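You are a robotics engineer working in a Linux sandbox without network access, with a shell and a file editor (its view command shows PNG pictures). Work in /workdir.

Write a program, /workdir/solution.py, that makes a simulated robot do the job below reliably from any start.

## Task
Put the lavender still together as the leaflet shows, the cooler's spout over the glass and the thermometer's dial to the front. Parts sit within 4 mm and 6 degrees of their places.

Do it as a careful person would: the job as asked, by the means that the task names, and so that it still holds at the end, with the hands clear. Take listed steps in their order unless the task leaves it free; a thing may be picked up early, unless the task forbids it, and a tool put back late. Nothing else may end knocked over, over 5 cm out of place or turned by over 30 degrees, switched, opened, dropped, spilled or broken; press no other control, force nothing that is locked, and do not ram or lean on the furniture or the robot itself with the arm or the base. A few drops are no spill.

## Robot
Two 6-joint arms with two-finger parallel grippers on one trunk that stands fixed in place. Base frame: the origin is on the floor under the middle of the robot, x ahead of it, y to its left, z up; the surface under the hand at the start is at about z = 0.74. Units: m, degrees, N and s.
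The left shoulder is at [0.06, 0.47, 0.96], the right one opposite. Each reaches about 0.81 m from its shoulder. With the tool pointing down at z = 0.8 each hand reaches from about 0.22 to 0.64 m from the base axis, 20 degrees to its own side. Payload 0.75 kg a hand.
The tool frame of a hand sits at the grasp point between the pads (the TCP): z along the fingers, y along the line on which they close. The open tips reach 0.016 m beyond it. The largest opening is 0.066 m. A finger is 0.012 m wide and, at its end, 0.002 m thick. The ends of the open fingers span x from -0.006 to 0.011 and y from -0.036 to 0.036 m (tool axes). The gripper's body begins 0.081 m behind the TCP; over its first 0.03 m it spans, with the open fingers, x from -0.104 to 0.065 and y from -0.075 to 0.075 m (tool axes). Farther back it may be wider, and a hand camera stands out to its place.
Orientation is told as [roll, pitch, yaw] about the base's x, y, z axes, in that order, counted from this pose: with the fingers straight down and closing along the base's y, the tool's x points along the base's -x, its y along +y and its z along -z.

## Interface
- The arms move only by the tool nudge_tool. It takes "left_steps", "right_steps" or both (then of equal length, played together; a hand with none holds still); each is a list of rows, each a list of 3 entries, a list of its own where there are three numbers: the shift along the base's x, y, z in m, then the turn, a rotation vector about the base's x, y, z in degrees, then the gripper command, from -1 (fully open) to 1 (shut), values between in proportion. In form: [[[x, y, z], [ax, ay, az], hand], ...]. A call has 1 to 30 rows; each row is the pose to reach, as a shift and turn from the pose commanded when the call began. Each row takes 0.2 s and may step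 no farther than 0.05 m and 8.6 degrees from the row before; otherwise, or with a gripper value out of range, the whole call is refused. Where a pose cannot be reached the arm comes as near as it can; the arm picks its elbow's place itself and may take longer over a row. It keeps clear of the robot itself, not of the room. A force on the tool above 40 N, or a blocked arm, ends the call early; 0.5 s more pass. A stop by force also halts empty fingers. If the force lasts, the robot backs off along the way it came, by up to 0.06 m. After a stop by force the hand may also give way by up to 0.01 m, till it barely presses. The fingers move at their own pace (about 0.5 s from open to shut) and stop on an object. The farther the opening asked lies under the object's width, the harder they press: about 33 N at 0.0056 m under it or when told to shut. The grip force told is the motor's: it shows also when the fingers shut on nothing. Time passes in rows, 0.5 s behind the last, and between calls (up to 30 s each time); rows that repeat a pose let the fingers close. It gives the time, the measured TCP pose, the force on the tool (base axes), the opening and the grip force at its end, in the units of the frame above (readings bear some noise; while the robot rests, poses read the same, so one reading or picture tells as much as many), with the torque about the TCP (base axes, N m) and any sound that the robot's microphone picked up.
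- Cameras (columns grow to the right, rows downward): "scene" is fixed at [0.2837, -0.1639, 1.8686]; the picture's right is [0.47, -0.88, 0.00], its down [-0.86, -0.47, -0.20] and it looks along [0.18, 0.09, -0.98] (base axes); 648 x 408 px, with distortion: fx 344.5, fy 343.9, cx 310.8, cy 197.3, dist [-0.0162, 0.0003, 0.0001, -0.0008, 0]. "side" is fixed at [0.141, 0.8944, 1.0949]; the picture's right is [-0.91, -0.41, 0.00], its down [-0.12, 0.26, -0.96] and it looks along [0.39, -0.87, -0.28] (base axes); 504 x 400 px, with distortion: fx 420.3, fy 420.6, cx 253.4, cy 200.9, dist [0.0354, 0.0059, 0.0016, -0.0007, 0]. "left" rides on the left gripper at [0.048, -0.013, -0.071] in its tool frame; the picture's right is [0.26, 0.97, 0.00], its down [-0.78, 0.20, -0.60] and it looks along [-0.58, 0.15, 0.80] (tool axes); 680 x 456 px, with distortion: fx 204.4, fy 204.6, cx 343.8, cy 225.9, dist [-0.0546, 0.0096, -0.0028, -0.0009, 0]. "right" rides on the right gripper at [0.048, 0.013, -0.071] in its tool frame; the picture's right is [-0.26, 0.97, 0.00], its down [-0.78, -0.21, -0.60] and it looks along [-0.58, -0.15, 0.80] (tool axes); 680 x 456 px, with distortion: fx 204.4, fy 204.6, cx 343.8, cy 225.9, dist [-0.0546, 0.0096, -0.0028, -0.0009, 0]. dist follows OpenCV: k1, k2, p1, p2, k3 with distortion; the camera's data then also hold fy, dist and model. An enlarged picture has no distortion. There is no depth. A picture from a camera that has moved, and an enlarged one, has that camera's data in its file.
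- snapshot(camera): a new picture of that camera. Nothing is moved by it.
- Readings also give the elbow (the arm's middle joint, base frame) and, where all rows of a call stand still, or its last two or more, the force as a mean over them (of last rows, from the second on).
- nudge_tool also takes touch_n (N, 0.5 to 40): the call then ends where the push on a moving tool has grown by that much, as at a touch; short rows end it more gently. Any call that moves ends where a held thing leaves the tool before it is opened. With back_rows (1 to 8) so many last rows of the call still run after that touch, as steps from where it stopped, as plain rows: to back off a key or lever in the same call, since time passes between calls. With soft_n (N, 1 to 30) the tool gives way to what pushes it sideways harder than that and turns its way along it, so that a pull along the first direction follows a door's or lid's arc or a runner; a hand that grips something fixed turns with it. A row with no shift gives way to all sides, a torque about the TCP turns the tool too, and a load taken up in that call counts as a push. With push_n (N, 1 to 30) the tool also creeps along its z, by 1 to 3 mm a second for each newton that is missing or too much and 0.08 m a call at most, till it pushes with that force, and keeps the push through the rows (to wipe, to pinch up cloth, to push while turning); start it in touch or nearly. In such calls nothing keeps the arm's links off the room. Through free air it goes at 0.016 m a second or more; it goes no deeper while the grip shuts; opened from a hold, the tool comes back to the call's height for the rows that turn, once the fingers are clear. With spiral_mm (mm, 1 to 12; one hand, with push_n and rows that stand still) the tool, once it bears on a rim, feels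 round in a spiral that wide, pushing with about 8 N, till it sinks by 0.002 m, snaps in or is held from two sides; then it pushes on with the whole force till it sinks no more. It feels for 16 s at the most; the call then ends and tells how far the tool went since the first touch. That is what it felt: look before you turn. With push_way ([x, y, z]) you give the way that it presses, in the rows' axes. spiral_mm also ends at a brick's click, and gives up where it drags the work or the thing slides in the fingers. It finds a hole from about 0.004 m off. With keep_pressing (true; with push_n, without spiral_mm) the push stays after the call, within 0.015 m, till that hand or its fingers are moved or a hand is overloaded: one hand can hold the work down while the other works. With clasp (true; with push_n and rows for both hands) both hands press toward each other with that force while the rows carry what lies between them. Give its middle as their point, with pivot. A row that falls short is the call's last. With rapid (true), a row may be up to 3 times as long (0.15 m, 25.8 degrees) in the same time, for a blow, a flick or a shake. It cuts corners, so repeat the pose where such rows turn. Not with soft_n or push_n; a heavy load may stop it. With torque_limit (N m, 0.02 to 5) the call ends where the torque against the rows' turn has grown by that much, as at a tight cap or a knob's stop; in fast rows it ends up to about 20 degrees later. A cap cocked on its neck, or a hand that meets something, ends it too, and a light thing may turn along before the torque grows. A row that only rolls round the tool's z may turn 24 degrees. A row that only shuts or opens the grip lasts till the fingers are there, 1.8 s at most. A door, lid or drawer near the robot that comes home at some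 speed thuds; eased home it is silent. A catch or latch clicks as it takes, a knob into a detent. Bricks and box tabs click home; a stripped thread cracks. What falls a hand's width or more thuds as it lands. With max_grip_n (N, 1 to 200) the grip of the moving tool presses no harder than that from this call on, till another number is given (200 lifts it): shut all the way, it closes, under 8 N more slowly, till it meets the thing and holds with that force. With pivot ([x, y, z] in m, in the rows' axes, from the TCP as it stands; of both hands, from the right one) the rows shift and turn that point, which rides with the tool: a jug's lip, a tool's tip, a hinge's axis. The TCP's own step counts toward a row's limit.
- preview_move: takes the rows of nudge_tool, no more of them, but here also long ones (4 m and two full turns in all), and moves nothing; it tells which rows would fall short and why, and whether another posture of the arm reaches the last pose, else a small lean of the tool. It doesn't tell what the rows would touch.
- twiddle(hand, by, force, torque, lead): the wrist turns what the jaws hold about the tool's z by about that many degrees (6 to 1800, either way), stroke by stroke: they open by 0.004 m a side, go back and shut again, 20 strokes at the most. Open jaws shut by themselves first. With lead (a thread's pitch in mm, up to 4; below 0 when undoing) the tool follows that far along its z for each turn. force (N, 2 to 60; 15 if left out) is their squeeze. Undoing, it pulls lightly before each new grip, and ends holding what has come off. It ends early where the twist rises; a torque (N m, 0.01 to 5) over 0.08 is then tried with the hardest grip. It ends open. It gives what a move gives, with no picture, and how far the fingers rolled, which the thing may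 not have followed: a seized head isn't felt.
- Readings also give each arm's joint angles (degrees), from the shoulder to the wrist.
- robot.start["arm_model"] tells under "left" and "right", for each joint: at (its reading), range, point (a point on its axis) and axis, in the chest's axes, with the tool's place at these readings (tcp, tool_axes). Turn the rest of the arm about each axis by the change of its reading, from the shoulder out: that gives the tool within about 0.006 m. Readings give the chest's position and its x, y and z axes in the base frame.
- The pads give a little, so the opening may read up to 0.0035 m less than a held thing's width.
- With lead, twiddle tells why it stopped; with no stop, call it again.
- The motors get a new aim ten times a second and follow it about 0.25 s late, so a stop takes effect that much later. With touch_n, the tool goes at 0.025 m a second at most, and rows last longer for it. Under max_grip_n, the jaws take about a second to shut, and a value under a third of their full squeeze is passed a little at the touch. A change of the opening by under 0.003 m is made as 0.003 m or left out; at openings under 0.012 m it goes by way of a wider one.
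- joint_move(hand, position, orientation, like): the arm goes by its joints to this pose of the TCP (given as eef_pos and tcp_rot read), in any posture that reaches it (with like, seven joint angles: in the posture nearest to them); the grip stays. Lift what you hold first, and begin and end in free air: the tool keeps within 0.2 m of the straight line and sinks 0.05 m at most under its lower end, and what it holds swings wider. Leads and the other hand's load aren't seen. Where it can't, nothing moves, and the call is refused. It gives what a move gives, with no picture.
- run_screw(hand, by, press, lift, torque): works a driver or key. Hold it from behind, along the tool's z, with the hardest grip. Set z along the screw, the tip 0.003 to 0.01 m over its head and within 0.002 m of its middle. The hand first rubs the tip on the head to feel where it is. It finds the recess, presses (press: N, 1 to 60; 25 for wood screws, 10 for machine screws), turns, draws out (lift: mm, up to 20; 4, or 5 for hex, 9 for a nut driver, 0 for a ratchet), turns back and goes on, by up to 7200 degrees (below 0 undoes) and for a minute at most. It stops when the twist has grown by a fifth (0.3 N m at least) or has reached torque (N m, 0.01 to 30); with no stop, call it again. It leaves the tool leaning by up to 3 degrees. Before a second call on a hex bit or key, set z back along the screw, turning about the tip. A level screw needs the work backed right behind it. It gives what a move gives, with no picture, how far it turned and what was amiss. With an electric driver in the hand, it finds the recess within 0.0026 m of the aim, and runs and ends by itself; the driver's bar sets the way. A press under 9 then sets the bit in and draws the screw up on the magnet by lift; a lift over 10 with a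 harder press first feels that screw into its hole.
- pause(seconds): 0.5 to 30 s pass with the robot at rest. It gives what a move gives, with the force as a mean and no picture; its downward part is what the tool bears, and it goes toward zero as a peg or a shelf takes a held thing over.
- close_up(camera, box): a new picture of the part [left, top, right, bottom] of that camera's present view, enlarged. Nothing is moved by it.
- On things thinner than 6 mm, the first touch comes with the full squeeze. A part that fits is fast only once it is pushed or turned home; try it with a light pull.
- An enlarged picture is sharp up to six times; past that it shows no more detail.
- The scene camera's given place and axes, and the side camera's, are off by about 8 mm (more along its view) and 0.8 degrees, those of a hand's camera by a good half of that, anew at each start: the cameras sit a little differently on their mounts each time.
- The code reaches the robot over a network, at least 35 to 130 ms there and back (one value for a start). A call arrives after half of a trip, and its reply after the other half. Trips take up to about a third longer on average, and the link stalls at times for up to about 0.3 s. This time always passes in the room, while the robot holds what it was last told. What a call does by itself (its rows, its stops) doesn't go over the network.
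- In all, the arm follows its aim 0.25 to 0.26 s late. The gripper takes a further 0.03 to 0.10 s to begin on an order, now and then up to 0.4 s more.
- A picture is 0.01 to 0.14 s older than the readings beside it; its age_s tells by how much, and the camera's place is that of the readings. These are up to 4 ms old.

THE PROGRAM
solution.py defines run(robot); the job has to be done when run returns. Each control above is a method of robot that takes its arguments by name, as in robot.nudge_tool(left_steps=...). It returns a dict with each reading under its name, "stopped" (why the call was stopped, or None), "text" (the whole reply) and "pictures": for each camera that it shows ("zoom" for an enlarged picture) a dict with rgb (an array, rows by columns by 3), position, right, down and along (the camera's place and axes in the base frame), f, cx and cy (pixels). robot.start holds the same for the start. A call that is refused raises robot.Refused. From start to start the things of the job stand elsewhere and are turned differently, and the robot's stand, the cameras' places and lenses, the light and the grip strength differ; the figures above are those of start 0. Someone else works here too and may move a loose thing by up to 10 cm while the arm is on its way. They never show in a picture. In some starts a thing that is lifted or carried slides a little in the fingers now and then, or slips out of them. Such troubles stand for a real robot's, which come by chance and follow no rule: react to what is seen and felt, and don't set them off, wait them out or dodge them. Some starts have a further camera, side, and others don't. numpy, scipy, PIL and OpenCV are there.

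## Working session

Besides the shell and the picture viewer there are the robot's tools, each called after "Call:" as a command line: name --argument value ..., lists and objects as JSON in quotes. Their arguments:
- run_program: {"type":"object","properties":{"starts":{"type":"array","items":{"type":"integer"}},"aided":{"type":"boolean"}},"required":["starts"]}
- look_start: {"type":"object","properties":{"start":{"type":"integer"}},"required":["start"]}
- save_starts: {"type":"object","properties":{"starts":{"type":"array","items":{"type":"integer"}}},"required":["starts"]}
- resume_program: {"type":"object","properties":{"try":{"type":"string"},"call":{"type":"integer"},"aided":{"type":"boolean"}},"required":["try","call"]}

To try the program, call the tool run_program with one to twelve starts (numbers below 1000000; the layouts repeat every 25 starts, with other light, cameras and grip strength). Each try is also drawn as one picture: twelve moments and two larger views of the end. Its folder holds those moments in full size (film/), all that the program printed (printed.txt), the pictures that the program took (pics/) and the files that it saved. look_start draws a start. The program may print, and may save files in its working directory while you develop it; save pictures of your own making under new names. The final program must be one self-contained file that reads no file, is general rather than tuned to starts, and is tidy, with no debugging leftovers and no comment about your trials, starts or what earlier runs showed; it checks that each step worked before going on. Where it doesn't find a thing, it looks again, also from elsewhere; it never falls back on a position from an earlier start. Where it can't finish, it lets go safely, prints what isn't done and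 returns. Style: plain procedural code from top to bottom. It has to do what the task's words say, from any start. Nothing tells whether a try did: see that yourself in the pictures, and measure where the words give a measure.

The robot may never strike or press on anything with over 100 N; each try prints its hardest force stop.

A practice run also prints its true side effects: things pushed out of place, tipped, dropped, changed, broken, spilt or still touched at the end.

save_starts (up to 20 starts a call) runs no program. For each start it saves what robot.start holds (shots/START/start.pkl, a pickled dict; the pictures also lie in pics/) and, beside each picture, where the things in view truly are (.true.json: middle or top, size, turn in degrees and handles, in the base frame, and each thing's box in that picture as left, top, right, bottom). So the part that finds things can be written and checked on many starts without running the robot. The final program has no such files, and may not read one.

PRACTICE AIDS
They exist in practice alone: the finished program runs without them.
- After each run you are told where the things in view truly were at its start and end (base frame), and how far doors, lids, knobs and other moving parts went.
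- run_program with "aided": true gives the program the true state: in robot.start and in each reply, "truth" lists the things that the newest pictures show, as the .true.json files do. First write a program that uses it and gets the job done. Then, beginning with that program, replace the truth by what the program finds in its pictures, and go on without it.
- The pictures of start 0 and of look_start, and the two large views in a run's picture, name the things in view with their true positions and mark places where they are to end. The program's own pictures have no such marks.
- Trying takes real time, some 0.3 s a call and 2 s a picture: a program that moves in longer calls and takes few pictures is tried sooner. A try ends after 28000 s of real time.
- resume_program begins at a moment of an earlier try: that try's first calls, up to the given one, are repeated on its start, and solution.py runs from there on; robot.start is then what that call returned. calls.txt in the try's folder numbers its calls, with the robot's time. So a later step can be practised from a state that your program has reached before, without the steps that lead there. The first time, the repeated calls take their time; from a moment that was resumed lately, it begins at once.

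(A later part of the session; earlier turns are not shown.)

```bash
cd /workdir
cat > dev/seg.sh <<'E'
#!/bin/bash
# seg.sh run from to [maxlines]
awk "/$2/{p=1} /$3/{if(p)exit} p" runs/$1/log.txt | grep -v "${G:-glide miss\|settle}" | sed 's/| tool \[[^]]*\]//; s/boa[0-9:]* //; s/res[0-9:]* //; s/bur[0-9:]* //; s/sto[0-9:]* //; s/  */ /g' | cut -c1-${W:-175} | head -${4:-60}
E
chmod +x dev/seg.sh; dev/seg.sh 020_start31 "take bucket" "take column" 40; python3 - <<'E'
import pickle
for s in (27,31,47):
    L=pickle.load(open(f'/workdir/runs/020_start{s}/log.pkl','rb'));last=None;print(s)
    for k,P,b0,b,held,n,truth in L['looks']:
        t=truth.get('bucket')
        if t and t['yaw']!=last: print('  look',k,n,t['yaw'],t['tilt'],end=';');last=t['yaw']
    print()
E
```

```text
[254 688s] take bucket
 plan right 1.6 az-175 t19 r0 -> az99 t19 r0 pedestal [531.4 -79.4 825. ]
 look107 right coi104:73 dia10:48 buc106:65 
 bucket at [ 365.7 -160.3 0. ] tilt 0.1 yaw 85 | est-true [9.7 0.2 0.5] foot 0 tilt 0 yaw 36.0
 look108 right coi150:67 buc120:65 
 bucket at [ 366. -160.1 0.1] tilt 0.1 yaw 85 | est-true [10. 0.4 0.6] foot 0 tilt 0 yaw 36.0
 look109 right coi203:71 buc152:72 
 bucket at [ 366.4 -160. 0.1] tilt 0.1 yaw 85 | est-true [10.5 0.5 0.6] foot 0 tilt 0 yaw 36.0
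 opening 0.0 -> 2.6 force 22.5
 look110 right gla43:55 coi134:70 buc150:71 inhand [-0. -2.2 -0. ] [-0.5 0.4 -0. ]
 bucket at [ 364.6 -161.6 33. ] tilt 1.0 yaw 85 | est-true [10.3 0.6 0.5] foot 32 tilt 1 yaw 35.0
[268 717s] put bucket
 look111 right gla36:64 pot27:81 sie42:61 pip74:76 dia14:73 buc148:68 inhand [-0.3 0.1 -0.2] [ 0.7 0.5 -0.3]
 bucket at [531.6 -77.4 119.4] tilt 0.6 yaw 1 | est-true [-0.8 -1.9 0.9] foot 118 tilt 1 yaw -49.0
 look112 right gla37:66 pot5:88 sie42:63 pip79:73 dia22:81 buc148:69 inhand [-0.2 -0. -0.2] [ 0.2 0. -0.2]
 bucket at [532. -79.1 111.2] tilt 0.1 yaw 0 | est-true [-0.6 -2.2 0.6] foot 109 tilt 1 yaw -49.0
 look113 right gla40:64 sie46:59 pip80:74 dia38:85 buc148:69 inhand [-0.1 0. -0.2] [ 0.1 -0.1 -0.1]
 bucket at [531.1 -79.5 97. ] tilt 0.3 yaw 0 | est-true [-1.6 -2.4 1.4] foot 94 tilt 1 yaw -50.0
 look114 right gla43:62 sie44:64 pip66:67 dia51:79 buc149:69 inhand [ 0.1 -0. 0. ] [-0.1 0.6 -0. ]
 bucket at [531.5 -77. 86.7] tilt 0.9 yaw 1 | est-true [-1.5 -2.6 1.1] foot 84 tilt 1 yaw -49.0
 lower True
 opening 22.0 -> 21.8 force 0.0
 look115 right gla49:65 pot33:84 sie40:56 dia17:59 buc108:63 
 bucket at [531.8 -78. 86.2] tilt 0.9 yaw 2 | est-true [-1.6 -2.9 1.7] foot 85 tilt 0 yaw -49.0
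 seated bucket True [0.6 1. 1.1]
[284 755s] take_stock
 seated column False [ 48.4 299.2 -146.7]
27
  look 32 burner -98.0 0;  look 92 bucket -95.0 4;  look 93 bucket -90.0 1;  look 155 coil -91.0 0;  look 162 coil -90.0 11;  look 165 coil -93.0 3;  look 197 coil -92.0 0;  look 198 coil -91.0 0;  look 245 coil -92.0 3;  look 246 coil -93.0 3;  look 250 coil -94.0 3;  look 251 coil -95.0 0;  look 254 coil -97.0 4;  look 257 coil -96.0 5;  look 261 coil -97.0 0;  look 262 coil -96.0 1;
31
  look 33 None -54.0 0;  look 110 bucket -55.0 1;  look 111 bucket -139.0 1;  look 113 bucket -140.0 1;  look 114 bucket -139.0 1;  look 136 coil -140.0 0;
47
  look 34 burner -72.0 0;  look 87 bucket -69.0 3;  look 88 bucket -90.0 1;  look 118 coil -89.0 0;  look 125 coil -90.0 0;  look 170 coil -91.0 0;  look 185 coil -90.0 0;  look 205 coil -91.0 5;  look 245 coil -92.0 3;  look 249 coil -91.0 9;  look 266 coil -92.0 6;  look 269 coil -90.0 4;  look 274 coil -91.0 0;  look 275 coil -90.0 0;  look 278 coil -91.0 4;  look 279 coil -92.0 4;  look 283 coil -94.0 0;  look 305 coil -93.0 9;  look 306 coil -91.0 10;  look 309 coil -94.0 8;  look 310 coil -96.0 2;  look 311 coil -94.0 0;  look 313 coil -95.0 1;  look 329 coil -99.0 11;  look 337 coil -98.0 0;
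```

```bash
cd /workdir && G=xxxx dev/seg.sh 020_start47 "put coil" "MISHAP" 62
```

```text
[248 721s] put coil
 look110 right gla20:17 pot50:66 buc22:51 col58:40 dom47:78 pip50:71 coi38:64 inhand [ 0.2 0.1 -0.3] [-0.1 0. -0.5]
 coil at [534.2 -84.1 194.2] tilt 0.5 yaw 0 | est-true [ 2.7 -2.3 2.7] foot 191 tilt 1 yaw -6.0
 glide miss [0.3 1.1 4.5] F [3.0, 2.4, -0.3]
 settle 1: 2.0,4.5 -> 1.5,-1.1 trim [-0.0, 0.0, -0.0, -0.06, -0.0, 0.02]
 look111 right gla15:25 pot54:68 buc19:57 col66:52 dom48:75 pip62:64 coi40:64 inhand [ 0.1 0.1 -0.2] [-0.4 -0.2 -0.2]
 coil at [532.6 -85.7 185.2] tilt 0.4 yaw -0 | est-true [ 3.3 -2.5 2.7] foot 182 tilt 1 yaw -6.0
 glide miss [-1.4 0.3 0.3] F [-3.0, -0.9, -3.5]
 settle 2: 1.6,0.3 -> 0.9,1.1 trim [-0.04, 0.1, -0.13, -0.08, -0.02, 0.01]
 look112 right pot73:74 buc59:69 col56:67 dom17:82 dia44:80 coi35:82 inhand [ 0.9 -0.2 1.8] [ 0.2 11.9 -0.1]
 coil at [538.2 -63.8 108. ] tilt 12.0 yaw -0 | est-true [5.8 8.5 3.4] foot 103 tilt 1 yaw -6.0
 glide miss [0.3 0.5 0.5] F [2.3, 2.4, -1.7]
 settle 1: 0.9,0.5 -> 0.7,0.5 trim [-0.06, 0.13, -0.17, -0.08, 0.07, 0.04]
 glide miss [1.2 2.6 6.7] F [7.3, 4.2, 3.2]
 settle 2: 4.2,6.3 -> 3.3,6.4 FAIL trim [-0.14, 0.31, 0.08, -0.19, 0.18, -0.1]
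 look113 right pot79:69 buc78:64 col15:80 pip6:8 dia45:75 coi37:80 inhand [-0.4 0.1 -0.9] [0.1 0.2 0.5]
 coil at [533.8 -81.7 102.2] tilt 0.7 yaw -0 | est-true [4.8 5.7 1.7] foot 96 tilt 7 yaw -4.0
 lower False
 glide miss [-0.3 0. 4.4] F [-3.0, -0.8, -1.9]
 look114 right gla6:11 pot54:67 buc19:43 col71:47 sie7:56 dom15:85 pip85:80 dia15:85 coi52:67 inhand [-0.3 -0. -0.1] [-0.3 -1.7 -0. ]
 coil at [533.9 -84.1 196.8] tilt 0.8 yaw -0 | est-true [3.7 3.5 2.2] foot 191 tilt 6 yaw -4.0
 glide miss [ 0.4 0.8 -2.9] F [9.8, 6.2, 1.8]
 settle 0: 1.1,-2.9 -> 1.1,-2.9 trim [0.0, 0.0, 0.0, 0.0, 0.0, 0.0]
 look115 right gla5:4 pot58:70 buc25:63 col74:49 sie10:56 dom10:84 pip88:77 dia11:84 coi44:72 inhand [-0. 0. -0.1] [-0. -0.8 -0.2]
 coil at [533.5 -85.3 183.4] tilt 0.7 yaw 0 | est-true [3.6 2.3 1.9] foot 178 tilt 6 yaw -4.0
 glide miss [-0.8 1.5 1.6] F [-7.5, -3.9, -2.7]
 settle 3: 2.0,1.6 -> 1.0,0.7 trim [-0.13, 0.07, 0.01, 0.02, -0.11, -0.11]
 look116 right pot81:72 buc75:65 col27:78 pip10:46 dia43:75 coi36:81 inhand [ 0.2 0. -0.3] [ 0.4 0.2 -0.1]
 coil at [532.7 -83.3 107. ] tilt 0.3 yaw 0 | est-true [3.7 2.5 2.5] foot 102 tilt 5 yaw -4.0
 settle 4: 1.7,1.1 -> 1.1,1.4 trim [-0.11, -0.06, -0.05, -0.02, 0.12, -0.03]
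 glide miss [0.7 2.2 7.6] F [-1.3, 0.7, 0.6]
 look117 right pot78:74 buc73:67 col32:78 dia45:75 coi36:81 inhand [ 0.3 -0. 0.3] [ 0.1 0. -0. ]
 coil at [533.8 -80. 102.2] tilt 1.2 yaw -1 | est-true [4.6 4.9 2.7] foot 96 tilt 7 yaw -4.0
 lower False
 glide miss [-0.7 0.5 2.7] F [-7.4, -4.3, -5.5]
 look118 right gla7:7 pot51:71 buc17:37 col68:45 dom18:85 pip89:76 dia5:58 coi49:62 inhand [-0.2 0. -0. ] [ 0.1 -0.9 -0.4]
 coil at [533.2 -80.8 195.1] tilt 0.5 yaw -0 | est-true [4.1 3.7 2.6] foot 189 tilt 6 yaw -4.0
 glide miss [-0.5 -0.3 -2.6] F [-3.2, -1.6, -5.5]
 settle 0: 0.7,-2.7 -> 0.7,-2.7 trim [0.0, 0.0, 0.0, 0.0, 0.0, 0.0]
 look119 right gla6:5 pot58:73 buc26:58 col73:52 dom13:86 pip91:71 dia10:85 coi43:72 inhand [-0.1 0. 0.4] [-0.5 -0.1 -0.4]
 coil at [533.9 -86. 183. ] tilt 0.6 yaw 0 | est-true [4.4 3.3 1.5] foot 177 tilt 7 yaw -4.0
 glide miss [-1. 0.8 0.6] F [6.1, 4.3, -1.0]
 settle 1: 1.1,0.6 -> 0.2,0.5 trim [-0.05, 0.03, -0.01, 0.05, 0.0, -0.06]
 look120 right pot77:73 buc76:66 col32:79 pip6:3 dia44:73 coi36:77 inhand [ 0.1 -0.1 -0. ] [ 0.1 0. -0.2]
 coil at [534.1 -85.2 106.8] tilt 0.1 yaw 0 | est-true [4. 3.8 2.3] foot 101 tilt 7 yaw -4.0
 settle 0: 0.2,0.6 -> 0.2,0.6 trim [-0.05, 0.03, -0.01, 0.05, 0.0, -0.06]
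 glide miss [0. 1.8 7.1] F [7.3, 4.0, 2.6]
 look121 right pot80:68 buc70:70 col32:81 dia45:76 coi37:77 inhand [ 0.1 -0.1 0.1] [ 0.1 -0.6 0. ]
 coil at [534.2 -82.5 102. ] tilt 0.3 yaw 0 | est-true [4. 5.3 1.5] foot 96 tilt 7 yaw -4.0
 lower False
 glide miss [-0.8 -0.2 1.3] F [-7.5, -4.8, -4.6]
 look122 right gla11:7 pot51:72 buc19:38 col70:44 dom18:86 pip83:77 dia7:66 coi48:62 inhand [-0.1 0.1 -0.2] [ 0.1 -0.8 -0.1]
 coil at [533.1 -84. 193.4] tilt 0.6 yaw 0 | est-true [4.1 4.5 1.9] foot 188 tilt 7 yaw -4.0
 glide miss [-0.2 0.3 -3. ] F [4.3, 3.8, -2.1]
 settle 0: 0.3,-3.0 -> 0.3,-3.0 trim [0.0, 0.0, 0.0, 0.0, 0.0, 0.0]
 look123 right gla9:7 pot57:72 buc23:53 col69:47 dom18:85 pip85:75 dia9:69 coi47:65 inhand [-0.1 -0. 0. ] [ 0.1 -0.3 -0.3]
 coil at [531.5 -84.7 183.4] tilt 0.5 yaw 0 | est-true [4.5 3.7 1.9] foot 178 tilt 7 yaw -4.0
 glide miss [-1.1 0.8 -0.2] F [-5.6, -2.5, -3.3]
 settle 1: 1.4,-0.2 -> 0.8,1.1 trim [-0.04, 0.01, -0.02, 0.01, -0.01, -0.01]
 look124 right pot78:73 buc72:65 col41:77 pip2:36 dia43:74 coi36:80 inhand [0.5 0. 0.1] [ 0.5 3.4 -0. ]
 coil at [533.2 -77.6 108. ] tilt 3.6 yaw 0 | est-true [4.6 6.2 2.4] foot 102 tilt 6 yaw -4.0
 glide miss [-0.3 0.5 5.6] F [-8.4, -6.2, -3.6]
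```

```bash
cd /workdir; wc -l src/*.py; cat build.sh; cat src/00_head.py src/10_shapes.py
```

```text
   73 src/00_head.py
   80 src/10_shapes.py
  166 src/20_mesh.py
  152 src/30_match.py
   79 src/40_arm.py
  315 src/50_belief.py
  223 src/60_plan.py
  148 src/70_move.py
  238 src/75_look.py
  171 src/80_handle.py
  139 src/85_job.py
   16 src/90_run.py
 1800 total
#!/bin/bash
# build.sh [final] : concatenates src into solution.py (with dev hooks unless final)
cd /workdir
if [ "$1" = final ]; then cat src/*.py > solution.py; else cat src/*.py dev/hooks.py $@ > solution.py; fi
python3 -m py_compile solution.py && wc -l solution.py
from collections import namedtuple
from itertools import product

import cv2
import numpy as np
from scipy.spatial import ConvexHull, cKDTree
from scipy.spatial.transform import Rotation

MM = 0.001
DEG = np.pi / 180
TABLE = 0.74


# ---------------------------------------------------------------- geometry

def turn(vector):
    return Rotation.from_rotvec(vector).as_matrix()


def turn_of(matrix):
    return Rotation.from_matrix(matrix).as_rotvec()


def about(axis, angle):
    """Rotation matrices about the axis "x", "y" or "z"."""
    k = "xyz".index(axis)
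    i, j = (k + 1) % 3, (k + 2) % 3
    axes = np.zeros(np.shape(angle) + (3, 3))
    axes[..., k, k] = 1
    axes[..., i, i] = axes[..., j, j] = np.cos(angle)
    axes[..., j, i], axes[..., i, j] = np.sin(angle), -np.sin(angle)
    return axes


def frame(position=(0, 0, 0), axes=np.eye(3)):
    pose = np.zeros(np.broadcast_shapes(np.shape(position)[:-1], np.shape(axes)[:-2]) + (4, 4))
    pose[..., :3, :3], pose[..., :3, 3], pose[..., 3, 3] = axes, position, 1
    return pose


def inverse(pose):
    axes = np.swapaxes(pose[..., :3, :3], -1, -2)
    return frame(-(axes @ pose[..., :3, 3:])[..., 0], axes)


def apply(pose, points):
    origin = pose[..., None, :3, 3] if pose.ndim > 2 else pose[:3, 3]
    return np.asarray(points) @ np.swapaxes(pose[..., :3, :3], -1, -2) + origin


def unit(vectors):
    return vectors / np.maximum(np.linalg.norm(vectors, axis=-1, keepdims=True), 1e-12)


def wrap(angle, period=2 * np.pi):
    return (angle + period / 2) % period - period / 2


def yaw_of(pose):
    return np.arctan2(pose[..., 1, 0] - pose[..., 0, 1], pose[..., 0, 0] + pose[..., 1, 1])


def moved(pose, change):
    """The pose after a shift and turn in its own axes."""
    return pose @ frame(change[:3], turn(change[3:]))


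def twist_about(pose):
    """Takes a shift and turn in a frame's own axes to a shift and turn about the base origin."""
    twist = np.zeros((6, 6))
    twist[:3, :3] = twist[3:, 3:] = pose[:3, :3]
    twist[:3, 3:] = np.cross(pose[:3, 3], pose[:3, :3].T).T
    return twist

# ---------------------------------------------------------------- the parts (mm, each standing on z = 0)

PAINTS = ["copper", "brass", "wood", "oak", "black", "steel", "lavender", "glass", "blue", "white", "marble", "other"]


def hoop(inner, outer, low, high):
    return [(inner, low), (outer, low), (outer, high), (inner, high), (inner, low)]


def bead(radius, z, thick):
    return [(radius + thick * np.cos(a), z + thick * np.sin(a)) for a in np.arange(9) * np.pi / 4]


def slab(paint, x0, x1, y0, y1, height, bevel):
    rings = [[(x0 + d, y0 + d, z), (x1 - d, y0 + d, z), (x1 - d, y1 - d, z), (x0 + d, y1 - d, z)]
             for d, z in ((bevel, 0), (0, bevel), (0, height - bevel), (bevel, height))]
    return "skin", paint, rings + [[np.mean(rings[-1], 0)] * 4]


SHAPES = {
    "board": [slab("wood", -82, 82, -154.5, 154.5, 15.6, 1.2)]
    + [("round", "brass", [(r - 4.3, 19.6), (r, 21.7), (r - 2.3, 21.8), (r - 4.3, 19.6)], (x, y, 0))
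       for r, x, y in [(52, 18, 85), (30, 18, 85), (33, 18, -85), (27, -44, -85)]],
    "rest": [slab("wood", -25.6, 25.6, -194.5, 59.5, 11.7, 0.8),
             ("round", "wood", [(0, 12), (16, 12), (16, 100), (0, 100)]),
             ("round", "wood", [(0, 12), (16, 12), (16, 26), (0, 26)], (0, -170, 0)),
             ("round", "wood", [(0, 12), (11, 12), (11, 40), (0, 40)], (0, 46, 0))],
    "burner": [("round", "brass", [(0, 0), (23, 0), (24.7, 1.7), (24.8, 22), (24, 24), (8.9, 30), (8.9, 36), (0, 36)]),
               ("round", "white", [(0, 36), (3.9, 36), (3.9, 41), (2.9, 42), (0, 42)])],
    "glass": [("round", "glass", [(0, 0), (21.8, 0), (22, 49.5), (0, 49.5)]), ("round", "blue", bead(21.2, 50.7, 1.2))],
    "stove": [("round", "black", hoop(43.4, 47, 0, 9.8)), ("round", "black", hoop(43.4, 47, 40, 57.8))]
    + [("box", "black", [(43.7, -4.8, 9), (46.5, 4.8, 40.2)], angle) for angle in range(30, 360, 60)],
    "pedestal": [("round", "oak", [(0, 0), (26.5, 0), (28, 1.6), (28, 15.8), (21, 24), (21, 41.8), (28, 50), (28, 72.8),
                                   (26, 75), (0, 75)])],
    "pot": [("round", "copper", [(0, 0), (37.5, 0), (41, 2.6), (41, 5.2), (47.4, 7.3), (52.7, 16), (56, 29), (53, 46.3),
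                                 (49.6, 52.5), (41.9, 62.8), (27.8, 70), (28, 86.8), (27.9, 87.7), (27.2, 88),
                                 (26.6, 87.4), (25.7, 68), (0, 68)])]
    + [("tube", "brass", [(-14, s * 52, 46), (-12.2, s * 66, 54), (-7.4, s * 69, 55.8), (7.4, s * 69, 55.8),
                          (12.2, s * 66, 54), (14, s * 52, 46)], 2.4) for s in (-1, 1)],
    "bucket": [("round", "copper", [(0, 0), (36, 0), (36.3, 3.5), (39.8, 5.5), (43.8, 82), (44.9, 83.7), (43.4, 85),
                                    (42.6, 83.2), (38, 10), (0, 10)]),
               ("round", "brass", bead(41.3, 30, 0.9)),
               ("tube", "brass", [(-39.8, 0, 17.8), (-57.7, 0, 16.3), (-61.6, 0, 13), (-62, 0, 4)], 3.4)],
    "column": [("round", "copper", [(20, 0), (22.6, 0), (23.8, 2.1), (24.4, 6.8), (27.8, 7.6), (27.8, 47), (28.8, 49),
                                    (27.4, 50), (26.7, 49.6), (25.7, 10), (20, 10), (20, 0)]),
               ("round", "brass", bead(28, 20.2, 0.8))],
    "coil": [("round", "copper", hoop(20, 26.8, 0, 5)),
             ("tube", "copper", [(23.3 * np.sin(a), -23.3 * np.cos(a), 8.4 + 1.645 * a)
                                 for a in np.arange(81) * np.pi / 8] + [(10, -15.5, 65), (0, 0, 79.5)], 3.5),
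             ("round", "brass", [(0, 79), (4, 79), (11, 87.6), (11.1, 105), (9.5, 105), (8.2, 103), (8, 92), (0, 92)])],
    "sieve": [("round", "steel", [(0, 0), (23.5, 0), (23.5, 28), (0, 28)]),
              ("round", "lavender", [(0, 28), (22, 28), (20, 30), (0, 31)]),
              ("round", "brass", [(0, 30), (3, 30), (3, 47.5), (5.9, 47.6), (5.9, 60.5), (4.9, 61.6), (0, 61.8)])],
    "dome": [("round", "copper", [(0, 0), (22.6, 0), (23.8, 2.1), (24.4, 6.6), (27.8, 7.6), (28.6, 12.6), (38, 22),
                                  (41.8, 34), (37.3, 48.2), (25.3, 58.8), (10.8, 69), (11, 85.7), (9.6, 85.7), (9, 72),
                                  (0, 72)]),
             ("round", "brass", bead(11, 85.1, 0.8))],
    "pipe": [("round", "copper", [(0, 103), (8.9, 103), (8.9, 133.8), (0, 133.8)]),
             ("round", "brass", [(0, 100.3), (10.8, 100.3), (10.8, 103), (0, 103)]),
             ("round", "brass", [(0, 26.5), (10.8, 26.5), (10.8, 29.2), (0, 29.2)], (0, -170, 0)),
             ("tube", "copper", [(0, 0, 118.4), (0, -66, 137.2), (0, -78, 137.3), (0, -88.5, 134.2), (0, -151.7, 107.3),
                                 (0, -163, 96.4), (0, -169.7, 80.8), (0, -170, 29)], 5.9)],
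    "dial": [("disc", "brass", [(0, -6), (15.1, -6), (15.9, -5.1), (15.9, 5.1), (15.1, 6), (0, 6)], (0, 0, 60.8)),
             ("disc", "white", [(0, -6.4), (14, -6.4), (14, -6), (0, -6)], (0, 0, 60.8)),
             ("round", "brass", [(0, 40.3), (5.9, 40.3), (5.9, 45.8), (0, 45.8)]),
             ("round", "steel", [(0, 20), (2, 20), (2, 40.3), (0, 40.3)])],
}

# A finger's cross sections from the hand to the tip: z, x from, x to, y from, y to (tool axes, hand shut).
FINGER = [(-75, -16.4, 20.8, 6.8, 25.1), (-58.7, -16.2, 20.9, 6.9, 25.2), (-54.4, -23.5, 27.6, 6.5, 24.9),
          (-48.3, -22.8, 29.2, 5.8, 24.3), (-44.4, -21.6, 27.7, 5.6, 24.9), (-38.9, -19.3, 21.2, 4.9, 24.3),
          (15.9, 0.4, 10.0, -0.4, 1.2)]


def finger_shape(side):
    rings = [[(x0, y0, z), (x1, y0, z), (x1, y1, z), (x0, y1, z)] for z, x0, x1, y0, y1 in FINGER]
    rings = np.array(rings + [[np.mean(rings[-1], 0)] * 4])
    return [("skin", "black", rings if side > 0 else rings[:, ::-1] * (1, -1, 1))]
```

```bash
cd /workdir; cat src/20_mesh.py src/30_match.py
```

```text
def rings_of(piece):
    """The cross sections (in mm) whose skin is this piece of a shape."""
    kind, points = piece[0], np.array(piece[2], float)
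    if kind == "box":
        (x0, y0, z0), (x1, y1, z1) = points
        corners = np.array([(x0, y0), (x1, y0), (x1, y1), (x0, y1)])
        middle = np.tile(corners.mean(0), (4, 1))
        rings = np.array([np.c_[xy, np.full(4, z)] for xy, z in
                          ((middle, z0), (corners, z0), (corners, z1), (middle, z1))])
        return rings @ about("z", piece[3] * DEG).T if len(piece) > 3 else rings
    if kind == "skin":
        return points
    if kind == "tube":
        steps = unit(np.diff(points, axis=0))
        ways = unit(np.r_[steps[:1], steps[1:] + steps[:-1], steps[-1:]])
        angles = np.arange(12)[:, None] * np.pi / 6
        side, rings = np.array([0.6, 0.64, 0.48]), []
        for point, way in zip(points, ways):
            side = unit(side - way * (side @ way))
            rings.append(point + piece[3] * (np.cos(angles) * side + np.sin(angles) * np.cross(way, side)))
        return np.array([np.tile(points[0], (12, 1))] + rings + [np.tile(points[-1], (12, 1))])
    count = 32 if points[:, 0].max() > 13 else 20
    angles = np.arange(count) * 2 * np.pi / count
    rings = np.stack([points[:, :1] * np.cos(angles), points[:, :1] * np.sin(angles),
                      np.repeat(points[:, 1:], count, 1)], -1)
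    if kind == "disc":
        rings = rings @ about("y", np.pi / 2).T
    return rings + (piece[3] if len(piece) > 3 else 0)


def build_mesh(pieces):
    points, faces, paints, edges = [], [], [], []
    point_count = face_count = 0
    for piece in pieces:
        rings = rings_of(piece) * MM
        k, n = rings.shape[:2]
        v = point_count + np.arange(k * n).reshape(k, n)
        w = np.roll(v, -1, 1)
        f = face_count + np.arange((k - 1) * n).reshape(k - 1, n)
        points.append(rings.reshape(-1, 3))
        faces.append(np.stack([v[:-1], w[:-1], w[1:], v[1:]], -1).reshape(-1, 4))
        paints.append(np.full(f.size, PAINTS.index(piece[1])))
        edges.append(np.stack([v[:-1], v[1:], np.roll(f, 1, 1), f], -1).reshape(-1, 4))
        edges.append(np.stack([v[1:-1], w[1:-1], f[:-1], f[1:]], -1).reshape(-1, 4))
        if np.allclose(rings[0], rings[-1]):
            edges.append(np.stack([v[0], w[0], f[-1], f[0]], -1))
        point_count += v.size
        face_count += f.size
    points, faces = np.concatenate(points), np.concatenate(faces)
    quads = points[faces]
    normals = np.cross(quads[:, 2] - quads[:, 0], quads[:, 3] - quads[:, 1])
    centres, edges = quads.mean(1), np.concatenate(edges)
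    convex = ((centres[edges[:, 3]] - points[edges[:, :2]].mean(1)) * normals[edges[:, 2]]).sum(1) < 0
    return {"points": points, "faces": faces, "paints": np.concatenate(paints), "edges": edges[convex],
            "normals": unit(normals), "centres": centres, "areas": np.linalg.norm(normals, axis=1) / 2}


def surface_points(mesh, spacing=0.004):
    """Points spread evenly over a mesh."""
    random = np.random.default_rng(0)
    count = int(8 * mesh["areas"].sum() / spacing ** 2)
    quads = mesh["points"][mesh["faces"][random.choice(len(mesh["areas"]), count, p=mesh["areas"] / mesh["areas"].sum())]]
    u, v = random.random((2, count, 1))
    points = (quads[:, 0] * (1 - u) + quads[:, 1] * u) * (1 - v) + (quads[:, 3] * (1 - u) + quads[:, 2] * u) * v
    points = np.r_[mesh["points"], points]
    return points[np.unique(np.floor(points / spacing), axis=0, return_index=True)[1]]


# ---------------------------------------------------------------- pictures

def camera_pose(picture):
    axes = np.array([picture["right"], picture["down"], picture["along"]], float).T
    return frame(picture["position"], turn(turn_of(axes)))


def project(picture, points):
    """Pixels of points given in the camera's axes."""
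    depth = np.maximum(points[..., 2], 0.004)
    x, y = points[..., 0] / depth, points[..., 1] / depth
    if picture.get("dist") is not None:
        k1, k2, p1, p2, k3 = picture["dist"]
        r2 = np.minimum(x * x + y * y, 9)
        scale = 1 + r2 * (k1 + r2 * (k2 + r2 * k3))
        x, y = (x * scale + 2 * p1 * x * y + p2 * (r2 + 2 * x * x),
                y * scale + 2 * p2 * x * y + p1 * (r2 + 2 * y * y))
    return np.stack([x * picture["f"] + picture["cx"], y * picture.get("fy", picture["f"]) + picture["cy"]], -1)


def inside(picture, pixels, margin=0):
    height, width = picture["rgb"].shape[:2]
    return ((pixels > margin) & (pixels < np.array([width, height]) - 1 - margin)).all(-1)


def cast(bodies, rays):
    """Depth, paint and body of the first face that each ray (z = 1) meets; bodies are in camera axes."""
    depth, paint, owner = np.full(len(rays), np.inf), np.full(len(rays), -1), np.full(len(rays), -1)
    for number, (mesh, points, normals, front) in enumerate(bodies):
        quads = points[mesh["faces"][front]]
        ahead = quads[..., 2] > 0.002
        flat = quads[..., :2] / np.maximum(quads[..., 2:], 1e-6)
        low, high = flat.min(1), flat.max(1)
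        low[~ahead.any(1)] = np.inf
        near = np.flatnonzero(((rays[:, :2] >= low.min(0, initial=np.inf))
                               & (rays[:, :2] <= high.max(0, initial=-np.inf))).all(1))
        x, y = rays[near, :1], rays[near, 1:2]
        ray, face = np.nonzero((x >= low[:, 0]) & (x <= high[:, 0]) & (y >= low[:, 1]) & (y <= high[:, 1]))
        ray = near[ray]
        sides = np.cross(quads, np.roll(quads, -1, 1))
        hit = (np.einsum("ijk,ik->ij", sides[face], rays[ray]) <= 1e-14).all(1)
        ray, face = ray[hit], face[hit]
        normal = normals[front][face]
        reach = (normal * quads[face, 0]).sum(1) / np.minimum((normal * rays[ray]).sum(1), -1e-9)
        order = np.argsort(-reach)
        order = order[(reach[order] < depth[ray[order]]) & (reach[order] > 0.002)]
        depth[ray[order]], owner[ray[order]] = reach[order], number
        paint[ray[order]] = mesh["paints"][front][face[order]]
    return depth, paint, owner


def seen_from(camera, mesh, pose):
    local = inverse(camera) @ pose
    normals = mesh["normals"] @ local[:3, :3].T
    front = (normals * apply(local, mesh["centres"])).sum(1) < -1e-9
    return mesh, apply(local, mesh["points"]), normals, front


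def outline(picture, camera, scene, wanted, spacing, margin=4):
    """Points along the visible outlines of the wanted things; scene maps names to (mesh, pose)."""
    names = list(scene)
    bodies = [seen_from(camera, *scene[name]) for name in names]
    found = []
    for name in wanted:
        mesh, points, _, front = bodies[names.index(name)]
        edges = mesh["edges"][front[mesh["edges"][:, 2]] != front[mesh["edges"][:, 3]]]
        a, b = points[edges[:, 0]], points[edges[:, 1]]
        length = np.linalg.norm(project(picture, a) - project(picture, b), axis=1)
        length = np.cumsum(np.minimum(length, 2500) * (np.maximum(a[:, 2], b[:, 2]) > 0.01))
        if not len(length):
            continue
        marks = np.arange(spacing / 2, length[-1], spacing)
        index = np.searchsorted(length, marks)
        part = ((length[index] - marks) / np.diff(length, prepend=0)[index])[:, None]
        edges, a, b = edges[index], a[index], b[index]
        point = a + part * (b - a)
        face = np.where(front[edges[:, 2]], edges[:, 2], edges[:, 3])
        outward = unit(np.cross(b - a, point))
        outward *= np.sign((outward * (point - points[mesh["faces"][face]].mean(1))).sum(1))[:, None]
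        keep = (point[:, 2] > 0.012) & inside(picture, project(picture, point), margin)
        found.append([array[keep] for array in (point, unit(b - a), outward, mesh["paints"][face],
                                                np.full(len(point), names.index(name)))])
    if not found:
        return None
    point, along, outward, paint, body = (np.concatenate(column) for column in zip(*found))
    pixel = project(picture, point)
    tangent = unit(project(picture, point + 1e-5 * along) - pixel)
    normal = np.c_[tangent[:, 1], -tangent[:, 0]]
    scale = ((project(picture, point + 1e-5 * outward) - pixel) * normal).sum(1) / 1e-5
    normal, scale = normal * np.sign(scale)[:, None], np.maximum(np.abs(scale), 1.0)
    beside = point + outward * (0.5 / scale)[:, None]
    depth, behind, _ = cast(bodies, beside / beside[:, 2:])
    keep = depth > point[:, 2] - 0.001 - 2 / scale
    lines = {"point": apply(camera, point), "push": (outward * scale[:, None]) @ camera[:3, :3].T, "pixel": pixel,
             "normal": normal, "scale": scale, "paint": paint, "behind": behind, "name": np.array(names)[body]}
    return {key: value[keep] for key, value in lines.items()} if keep.any() else None


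# ---------------------------------------------------------------- matching outlines to a picture

# Clusters of each paint's colours: share, then mean and spread of log(R/G), log(G/B) and log(G).
COLOURS = {
    "copper": [(0.32, 0.53, 0.75, 4.54, 0.06, 0.17, 0.26), (0.3, 0.6, 1.08, 4.27, 0.07, 0.21, 0.24),
               (0.13, 0.89, 1.21, 3.8, 0.16, 0.25, 0.3), (0.17, 0.38, 0.35, 4.93, 0.1, 0.14, 0.3),
               (0.08, 1.17, 0.75, 3.19, 0.2, 0.25, 0.3)],
    "brass": [(0.38, 0.23, 1.13, 4.74, 0.05, 0.25, 0.28), (0.34, 0.26, 1.54, 4.51, 0.05, 0.21, 0.25),
              (0.24, 0.17, 0.6, 5.1, 0.06, 0.2, 0.28), (0.04, 0.48, 1.28, 3.81, 0.11, 0.27, 0.35)],
    "wood": [(0.52, 0.41, 0.69, 4.27, 0.04, 0.14, 0.25), (0.38, 0.44, 0.96, 4.0, 0.04, 0.16, 0.28),
             (0.1, 0.33, 0.37, 4.49, 0.06, 0.12, 0.26)],
    "oak": [(0.58, 0.25, 0.5, 4.9, 0.04, 0.1, 0.25), (0.42, 0.3, 0.82, 4.47, 0.04, 0.19, 0.27)],
    "black": [(0.69, 0.08, 0.15, 3.04, 0.13, 0.18, 0.38), (0.31, 0.02, 0.01, 3.7, 0.08, 0.09, 0.5)],
    "steel": [(1, 0, 0, 4.9, 0.035, 0.04, 0.3)],
    "lavender": [(0.58, 0.18, -0.52, 4.23, 0.06, 0.15, 0.3), (0.42, 0.28, -0.76, 3.74, 0.08, 0.12, 0.3)],
    "glass": [(0.75, -0.15, -0.04, 4.82, 0.07, 0.05, 0.3), (0.25, -0.32, -0.1, 4.81, 0.08, 0.05, 0.3)],
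    "blue": [(1, -0.4, -0.4, 4.6, 0.2, 0.2, 0.4)],
    "white": [(1, 0.01, 0.01, 5.3, 0.04, 0.04, 0.25)],
    "marble": [(1, 0, 0, 5.2, 0.035, 0.04, 0.32)],
    "other": [(0.8, 0, 0.1, 4.6, 0.5, 0.5, 0.8), (0.2, -0.86, 0.29, 4.54, 0.32, 0.09, 0.3)],
}


def colour_features(rgb):
    logs = np.log(rgb + 10.0)
    return np.stack([logs[..., 0] - logs[..., 1], logs[..., 1] - logs[..., 2], logs[..., 1]], -1)


def colour_table(cast_of_light):
    """How likely each of 64^3 colours is for each paint; the last row is for an unknown background."""
    levels = np.arange(2, 256, 4, dtype=np.float32)
    rgb = np.stack(np.meshgrid(levels, levels, levels, indexing="ij"), -1).reshape(-1, 3)
    clipped = np.clip((rgb.min(1, keepdims=True) - 225) / 25, 0, 1)
    features = colour_features(rgb) - np.r_[cast_of_light, 0] * (1 - clipped)
    table = np.full((len(PAINTS) + 1, len(rgb)), 1e-4, np.float32)
    for row, paint in zip(table, PAINTS):
        for share, *numbers in COLOURS[paint]:
            mean, spread = np.reshape(numbers, (2, 3))
            row += share / spread.prod() * (1 + (((features - mean) / spread) ** 2).sum(1) / 12) ** -7.5
    table[-1] = sum(share * table[PAINTS.index(paint)] for paint, share in
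                    (("marble", 0.5), ("other", 0.4), ("black", 0.1)))
    return table


def colour_cast(picture):
    """The tint of the grey and white surfaces in a picture."""
    rgb = cv2.blur(picture["rgb"], (5, 5))[::3, ::3].reshape(-1, 3)
    features = colour_features(rgb[(rgb.max(1) < 245) & (rgb.min(1) > 90)])[:, :2]
    tint = np.zeros(2)
    for width in (0.25, 0.15, 0.08, 0.05):
        near = features[np.linalg.norm(features - tint, axis=1) < width]
        tint = np.median(near, 0) if len(near) > 50 else tint
    return tint


def colour_index(rgb):
    rgb = np.clip(rgb, 0, 255).astype(np.int32) >> 2
    return rgb[..., 0] << 12 | rgb[..., 1] << 6 | rgb[..., 2]


def prepare(picture, table):
    smooth = cv2.GaussianBlur(picture["rgb"].astype(np.float32), (0, 0), 0.7)
    return dict(picture, smooth=smooth, table=table, maps={})


def paint_map(picture, paint, blur):
    """For each pixel, the chance that it shows this paint rather than another or the background."""
    if (paint, blur) not in picture["maps"]:
        colours = picture["table"][:, colour_index(picture["smooth"])]
        rivals = colours[-1] + 0.25 * (colours[:PAINTS.index("white")].sum(0) - colours[paint]).clip(0)
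        picture["maps"][paint, blur] = cv2.GaussianBlur(colours[paint] / (colours[paint] + rivals), (0, 0), blur)
    return picture["maps"][paint, blur]


def contrast(picture, lines, places, blur):
    """How much more of its paint an outline has inside than outside at each trial (places: points x trials x 2)."""
    places, scores = places.astype(np.float32), 0
    for paint in np.unique(lines["paint"]):
        rows = lines["paint"] == paint
        step = ((1 + blur) * lines["normal"][rows, None]).astype(np.float32)
        within, beyond = (cv2.remap(paint_map(picture, paint, blur), places[rows] + side * step, None,
                                    cv2.INTER_LINEAR, borderMode=cv2.BORDER_REPLICATE) for side in (-1, 1))
        scores += (within - beyond).sum(0)
    return scores / len(places)


def telling_points(lines, count):
    """An even sample of the outline points that have another paint behind them."""
    pick = np.flatnonzero(lines["paint"] != lines["behind"])
    return pick[np.unique(np.linspace(0, len(pick) - 1, count).astype(int))] if len(pick) else pick


def edge_choices(picture, lines, reach):
    """The three likeliest edges across each outline point: their offsets in pixels and their weights."""
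    steps = np.arange(-reach - 3, reach + 4, dtype=float)
    tangent = lines["normal"][:, None, ::-1] * (1, -1)
    places = lines["pixel"][:, None] + steps[:, None] * lines["normal"][:, None]
    colours = sum(cv2.remap(picture["smooth"], (places + shift * tangent).astype(np.float32), None,
                            cv2.INTER_LINEAR, borderMode=cv2.BORDER_REPLICATE) for shift in (-1.5, 0, 1.5)) / 3
    change = colours[:, 2:] - colours[:, :-2]
    grey = change.mean(-1, keepdims=True)
    strength = np.sqrt(grey[..., 0] ** 2 + 2.5 * ((change - grey) ** 2).sum(-1))
    index = colour_index(colours)
    table = picture["table"]
    own = table[lines["paint"][:, None], index]
    other = table[lines["behind"][:, None], index]
    stray = 0.1 * table[PAINTS.index("black")][index] * (lines["behind"] >= 0)[:, None]
    total = own + other + stray + 0.01
    own, other = 0.03 + own / total, 0.03 + (other + stray) / total
    fit = np.maximum(own[:, 1:-5], own[:, :-6]) * np.maximum(other[:, 5:-1], other[:, 6:])
    before, middle, after = strength[:, 1:-3], strength[:, 2:-2], strength[:, 3:-1]
    peak = (middle >= before) & (middle > after) & inside(picture, places[:, 3:-3], 2)
    weight = peak * fit * middle ** 2 / (middle ** 2 + 18.0 ** 2)
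    offset = steps[3:-3] + 0.5 * (before - after) / np.minimum(before + after - 2 * middle, -1e-6)
    best = np.argsort(-weight * np.exp(-0.5 * (steps[3:-3] / reach) ** 2), axis=1)[:, :3]
    return np.take_along_axis(offset, best, 1).clip(-reach, reach), np.take_along_axis(weight, best, 1)


def assign(offsets, weights, expected, width):
    """For each point, the edge offset that it most likely belongs to, and how far that is to be trusted."""
    chance = weights * np.exp(-0.5 * ((offsets - expected[:, None]) / width[:, None]) ** 2)
    total = chance.sum(1)
    return (chance * offsets).sum(1) / np.maximum(total, 1e-30), total / (total + 0.12)


def wrenches(lines):
    """How many pixels each point moves outward per unit of a shift and of a turn about the base origin."""
    return np.c_[lines["push"], np.cross(lines["point"], lines["push"])]


def rough_match(picture, lines, twists):
    """Searches for the change (in standard deviations; twists: points x 6 x n) that best fits the colours."""
    pick, count = telling_points(lines, 250), twists.shape[2]
    if len(pick) < 8:
        return np.zeros(count)
    camera, random = lines["camera"], np.random.default_rng(0)
    lines = {key: lines[key][pick] for key in ("point", "normal", "paint", "pixel")}
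    shifts = twists[pick, :3] + np.cross(twists[pick, 3:], lines["point"][:, :, None], axis=1)
    local = apply(inverse(camera), lines["point"])[:, None] + 1e-3 * shifts.transpose(0, 2, 1) @ camera[:3, :3]
    flow = (project(picture, local) - lines["pixel"][:, None]) / 1e-3
    size = np.sqrt((flow ** 2).sum((1, 2)).mean())
    elite, root = np.zeros((1, count)), np.eye(count) * 1.3
    for stage, tries in enumerate((2500, 800, 600, 500, 400)):
        blur = float(np.clip(np.round(size * 0.25 / 1.7 ** stage), 1, 6))
        trials = elite[random.integers(len(elite), size=tries)] + random.standard_normal((tries, count)) @ root
        trials[:len(elite)] = elite
        scores = contrast(picture, lines, lines["pixel"][:, None] + trials @ flow, blur)
        elite = trials[np.argsort(0.0025 * (trials ** 2).sum(1) - scores)[:25]]
        values, axes = np.linalg.eigh(np.cov(elite.T).reshape(count, count) * 0.5 + root.T @ root * 0.03)
        root = (axes * np.sqrt(values)).T
    return elite[0]
```

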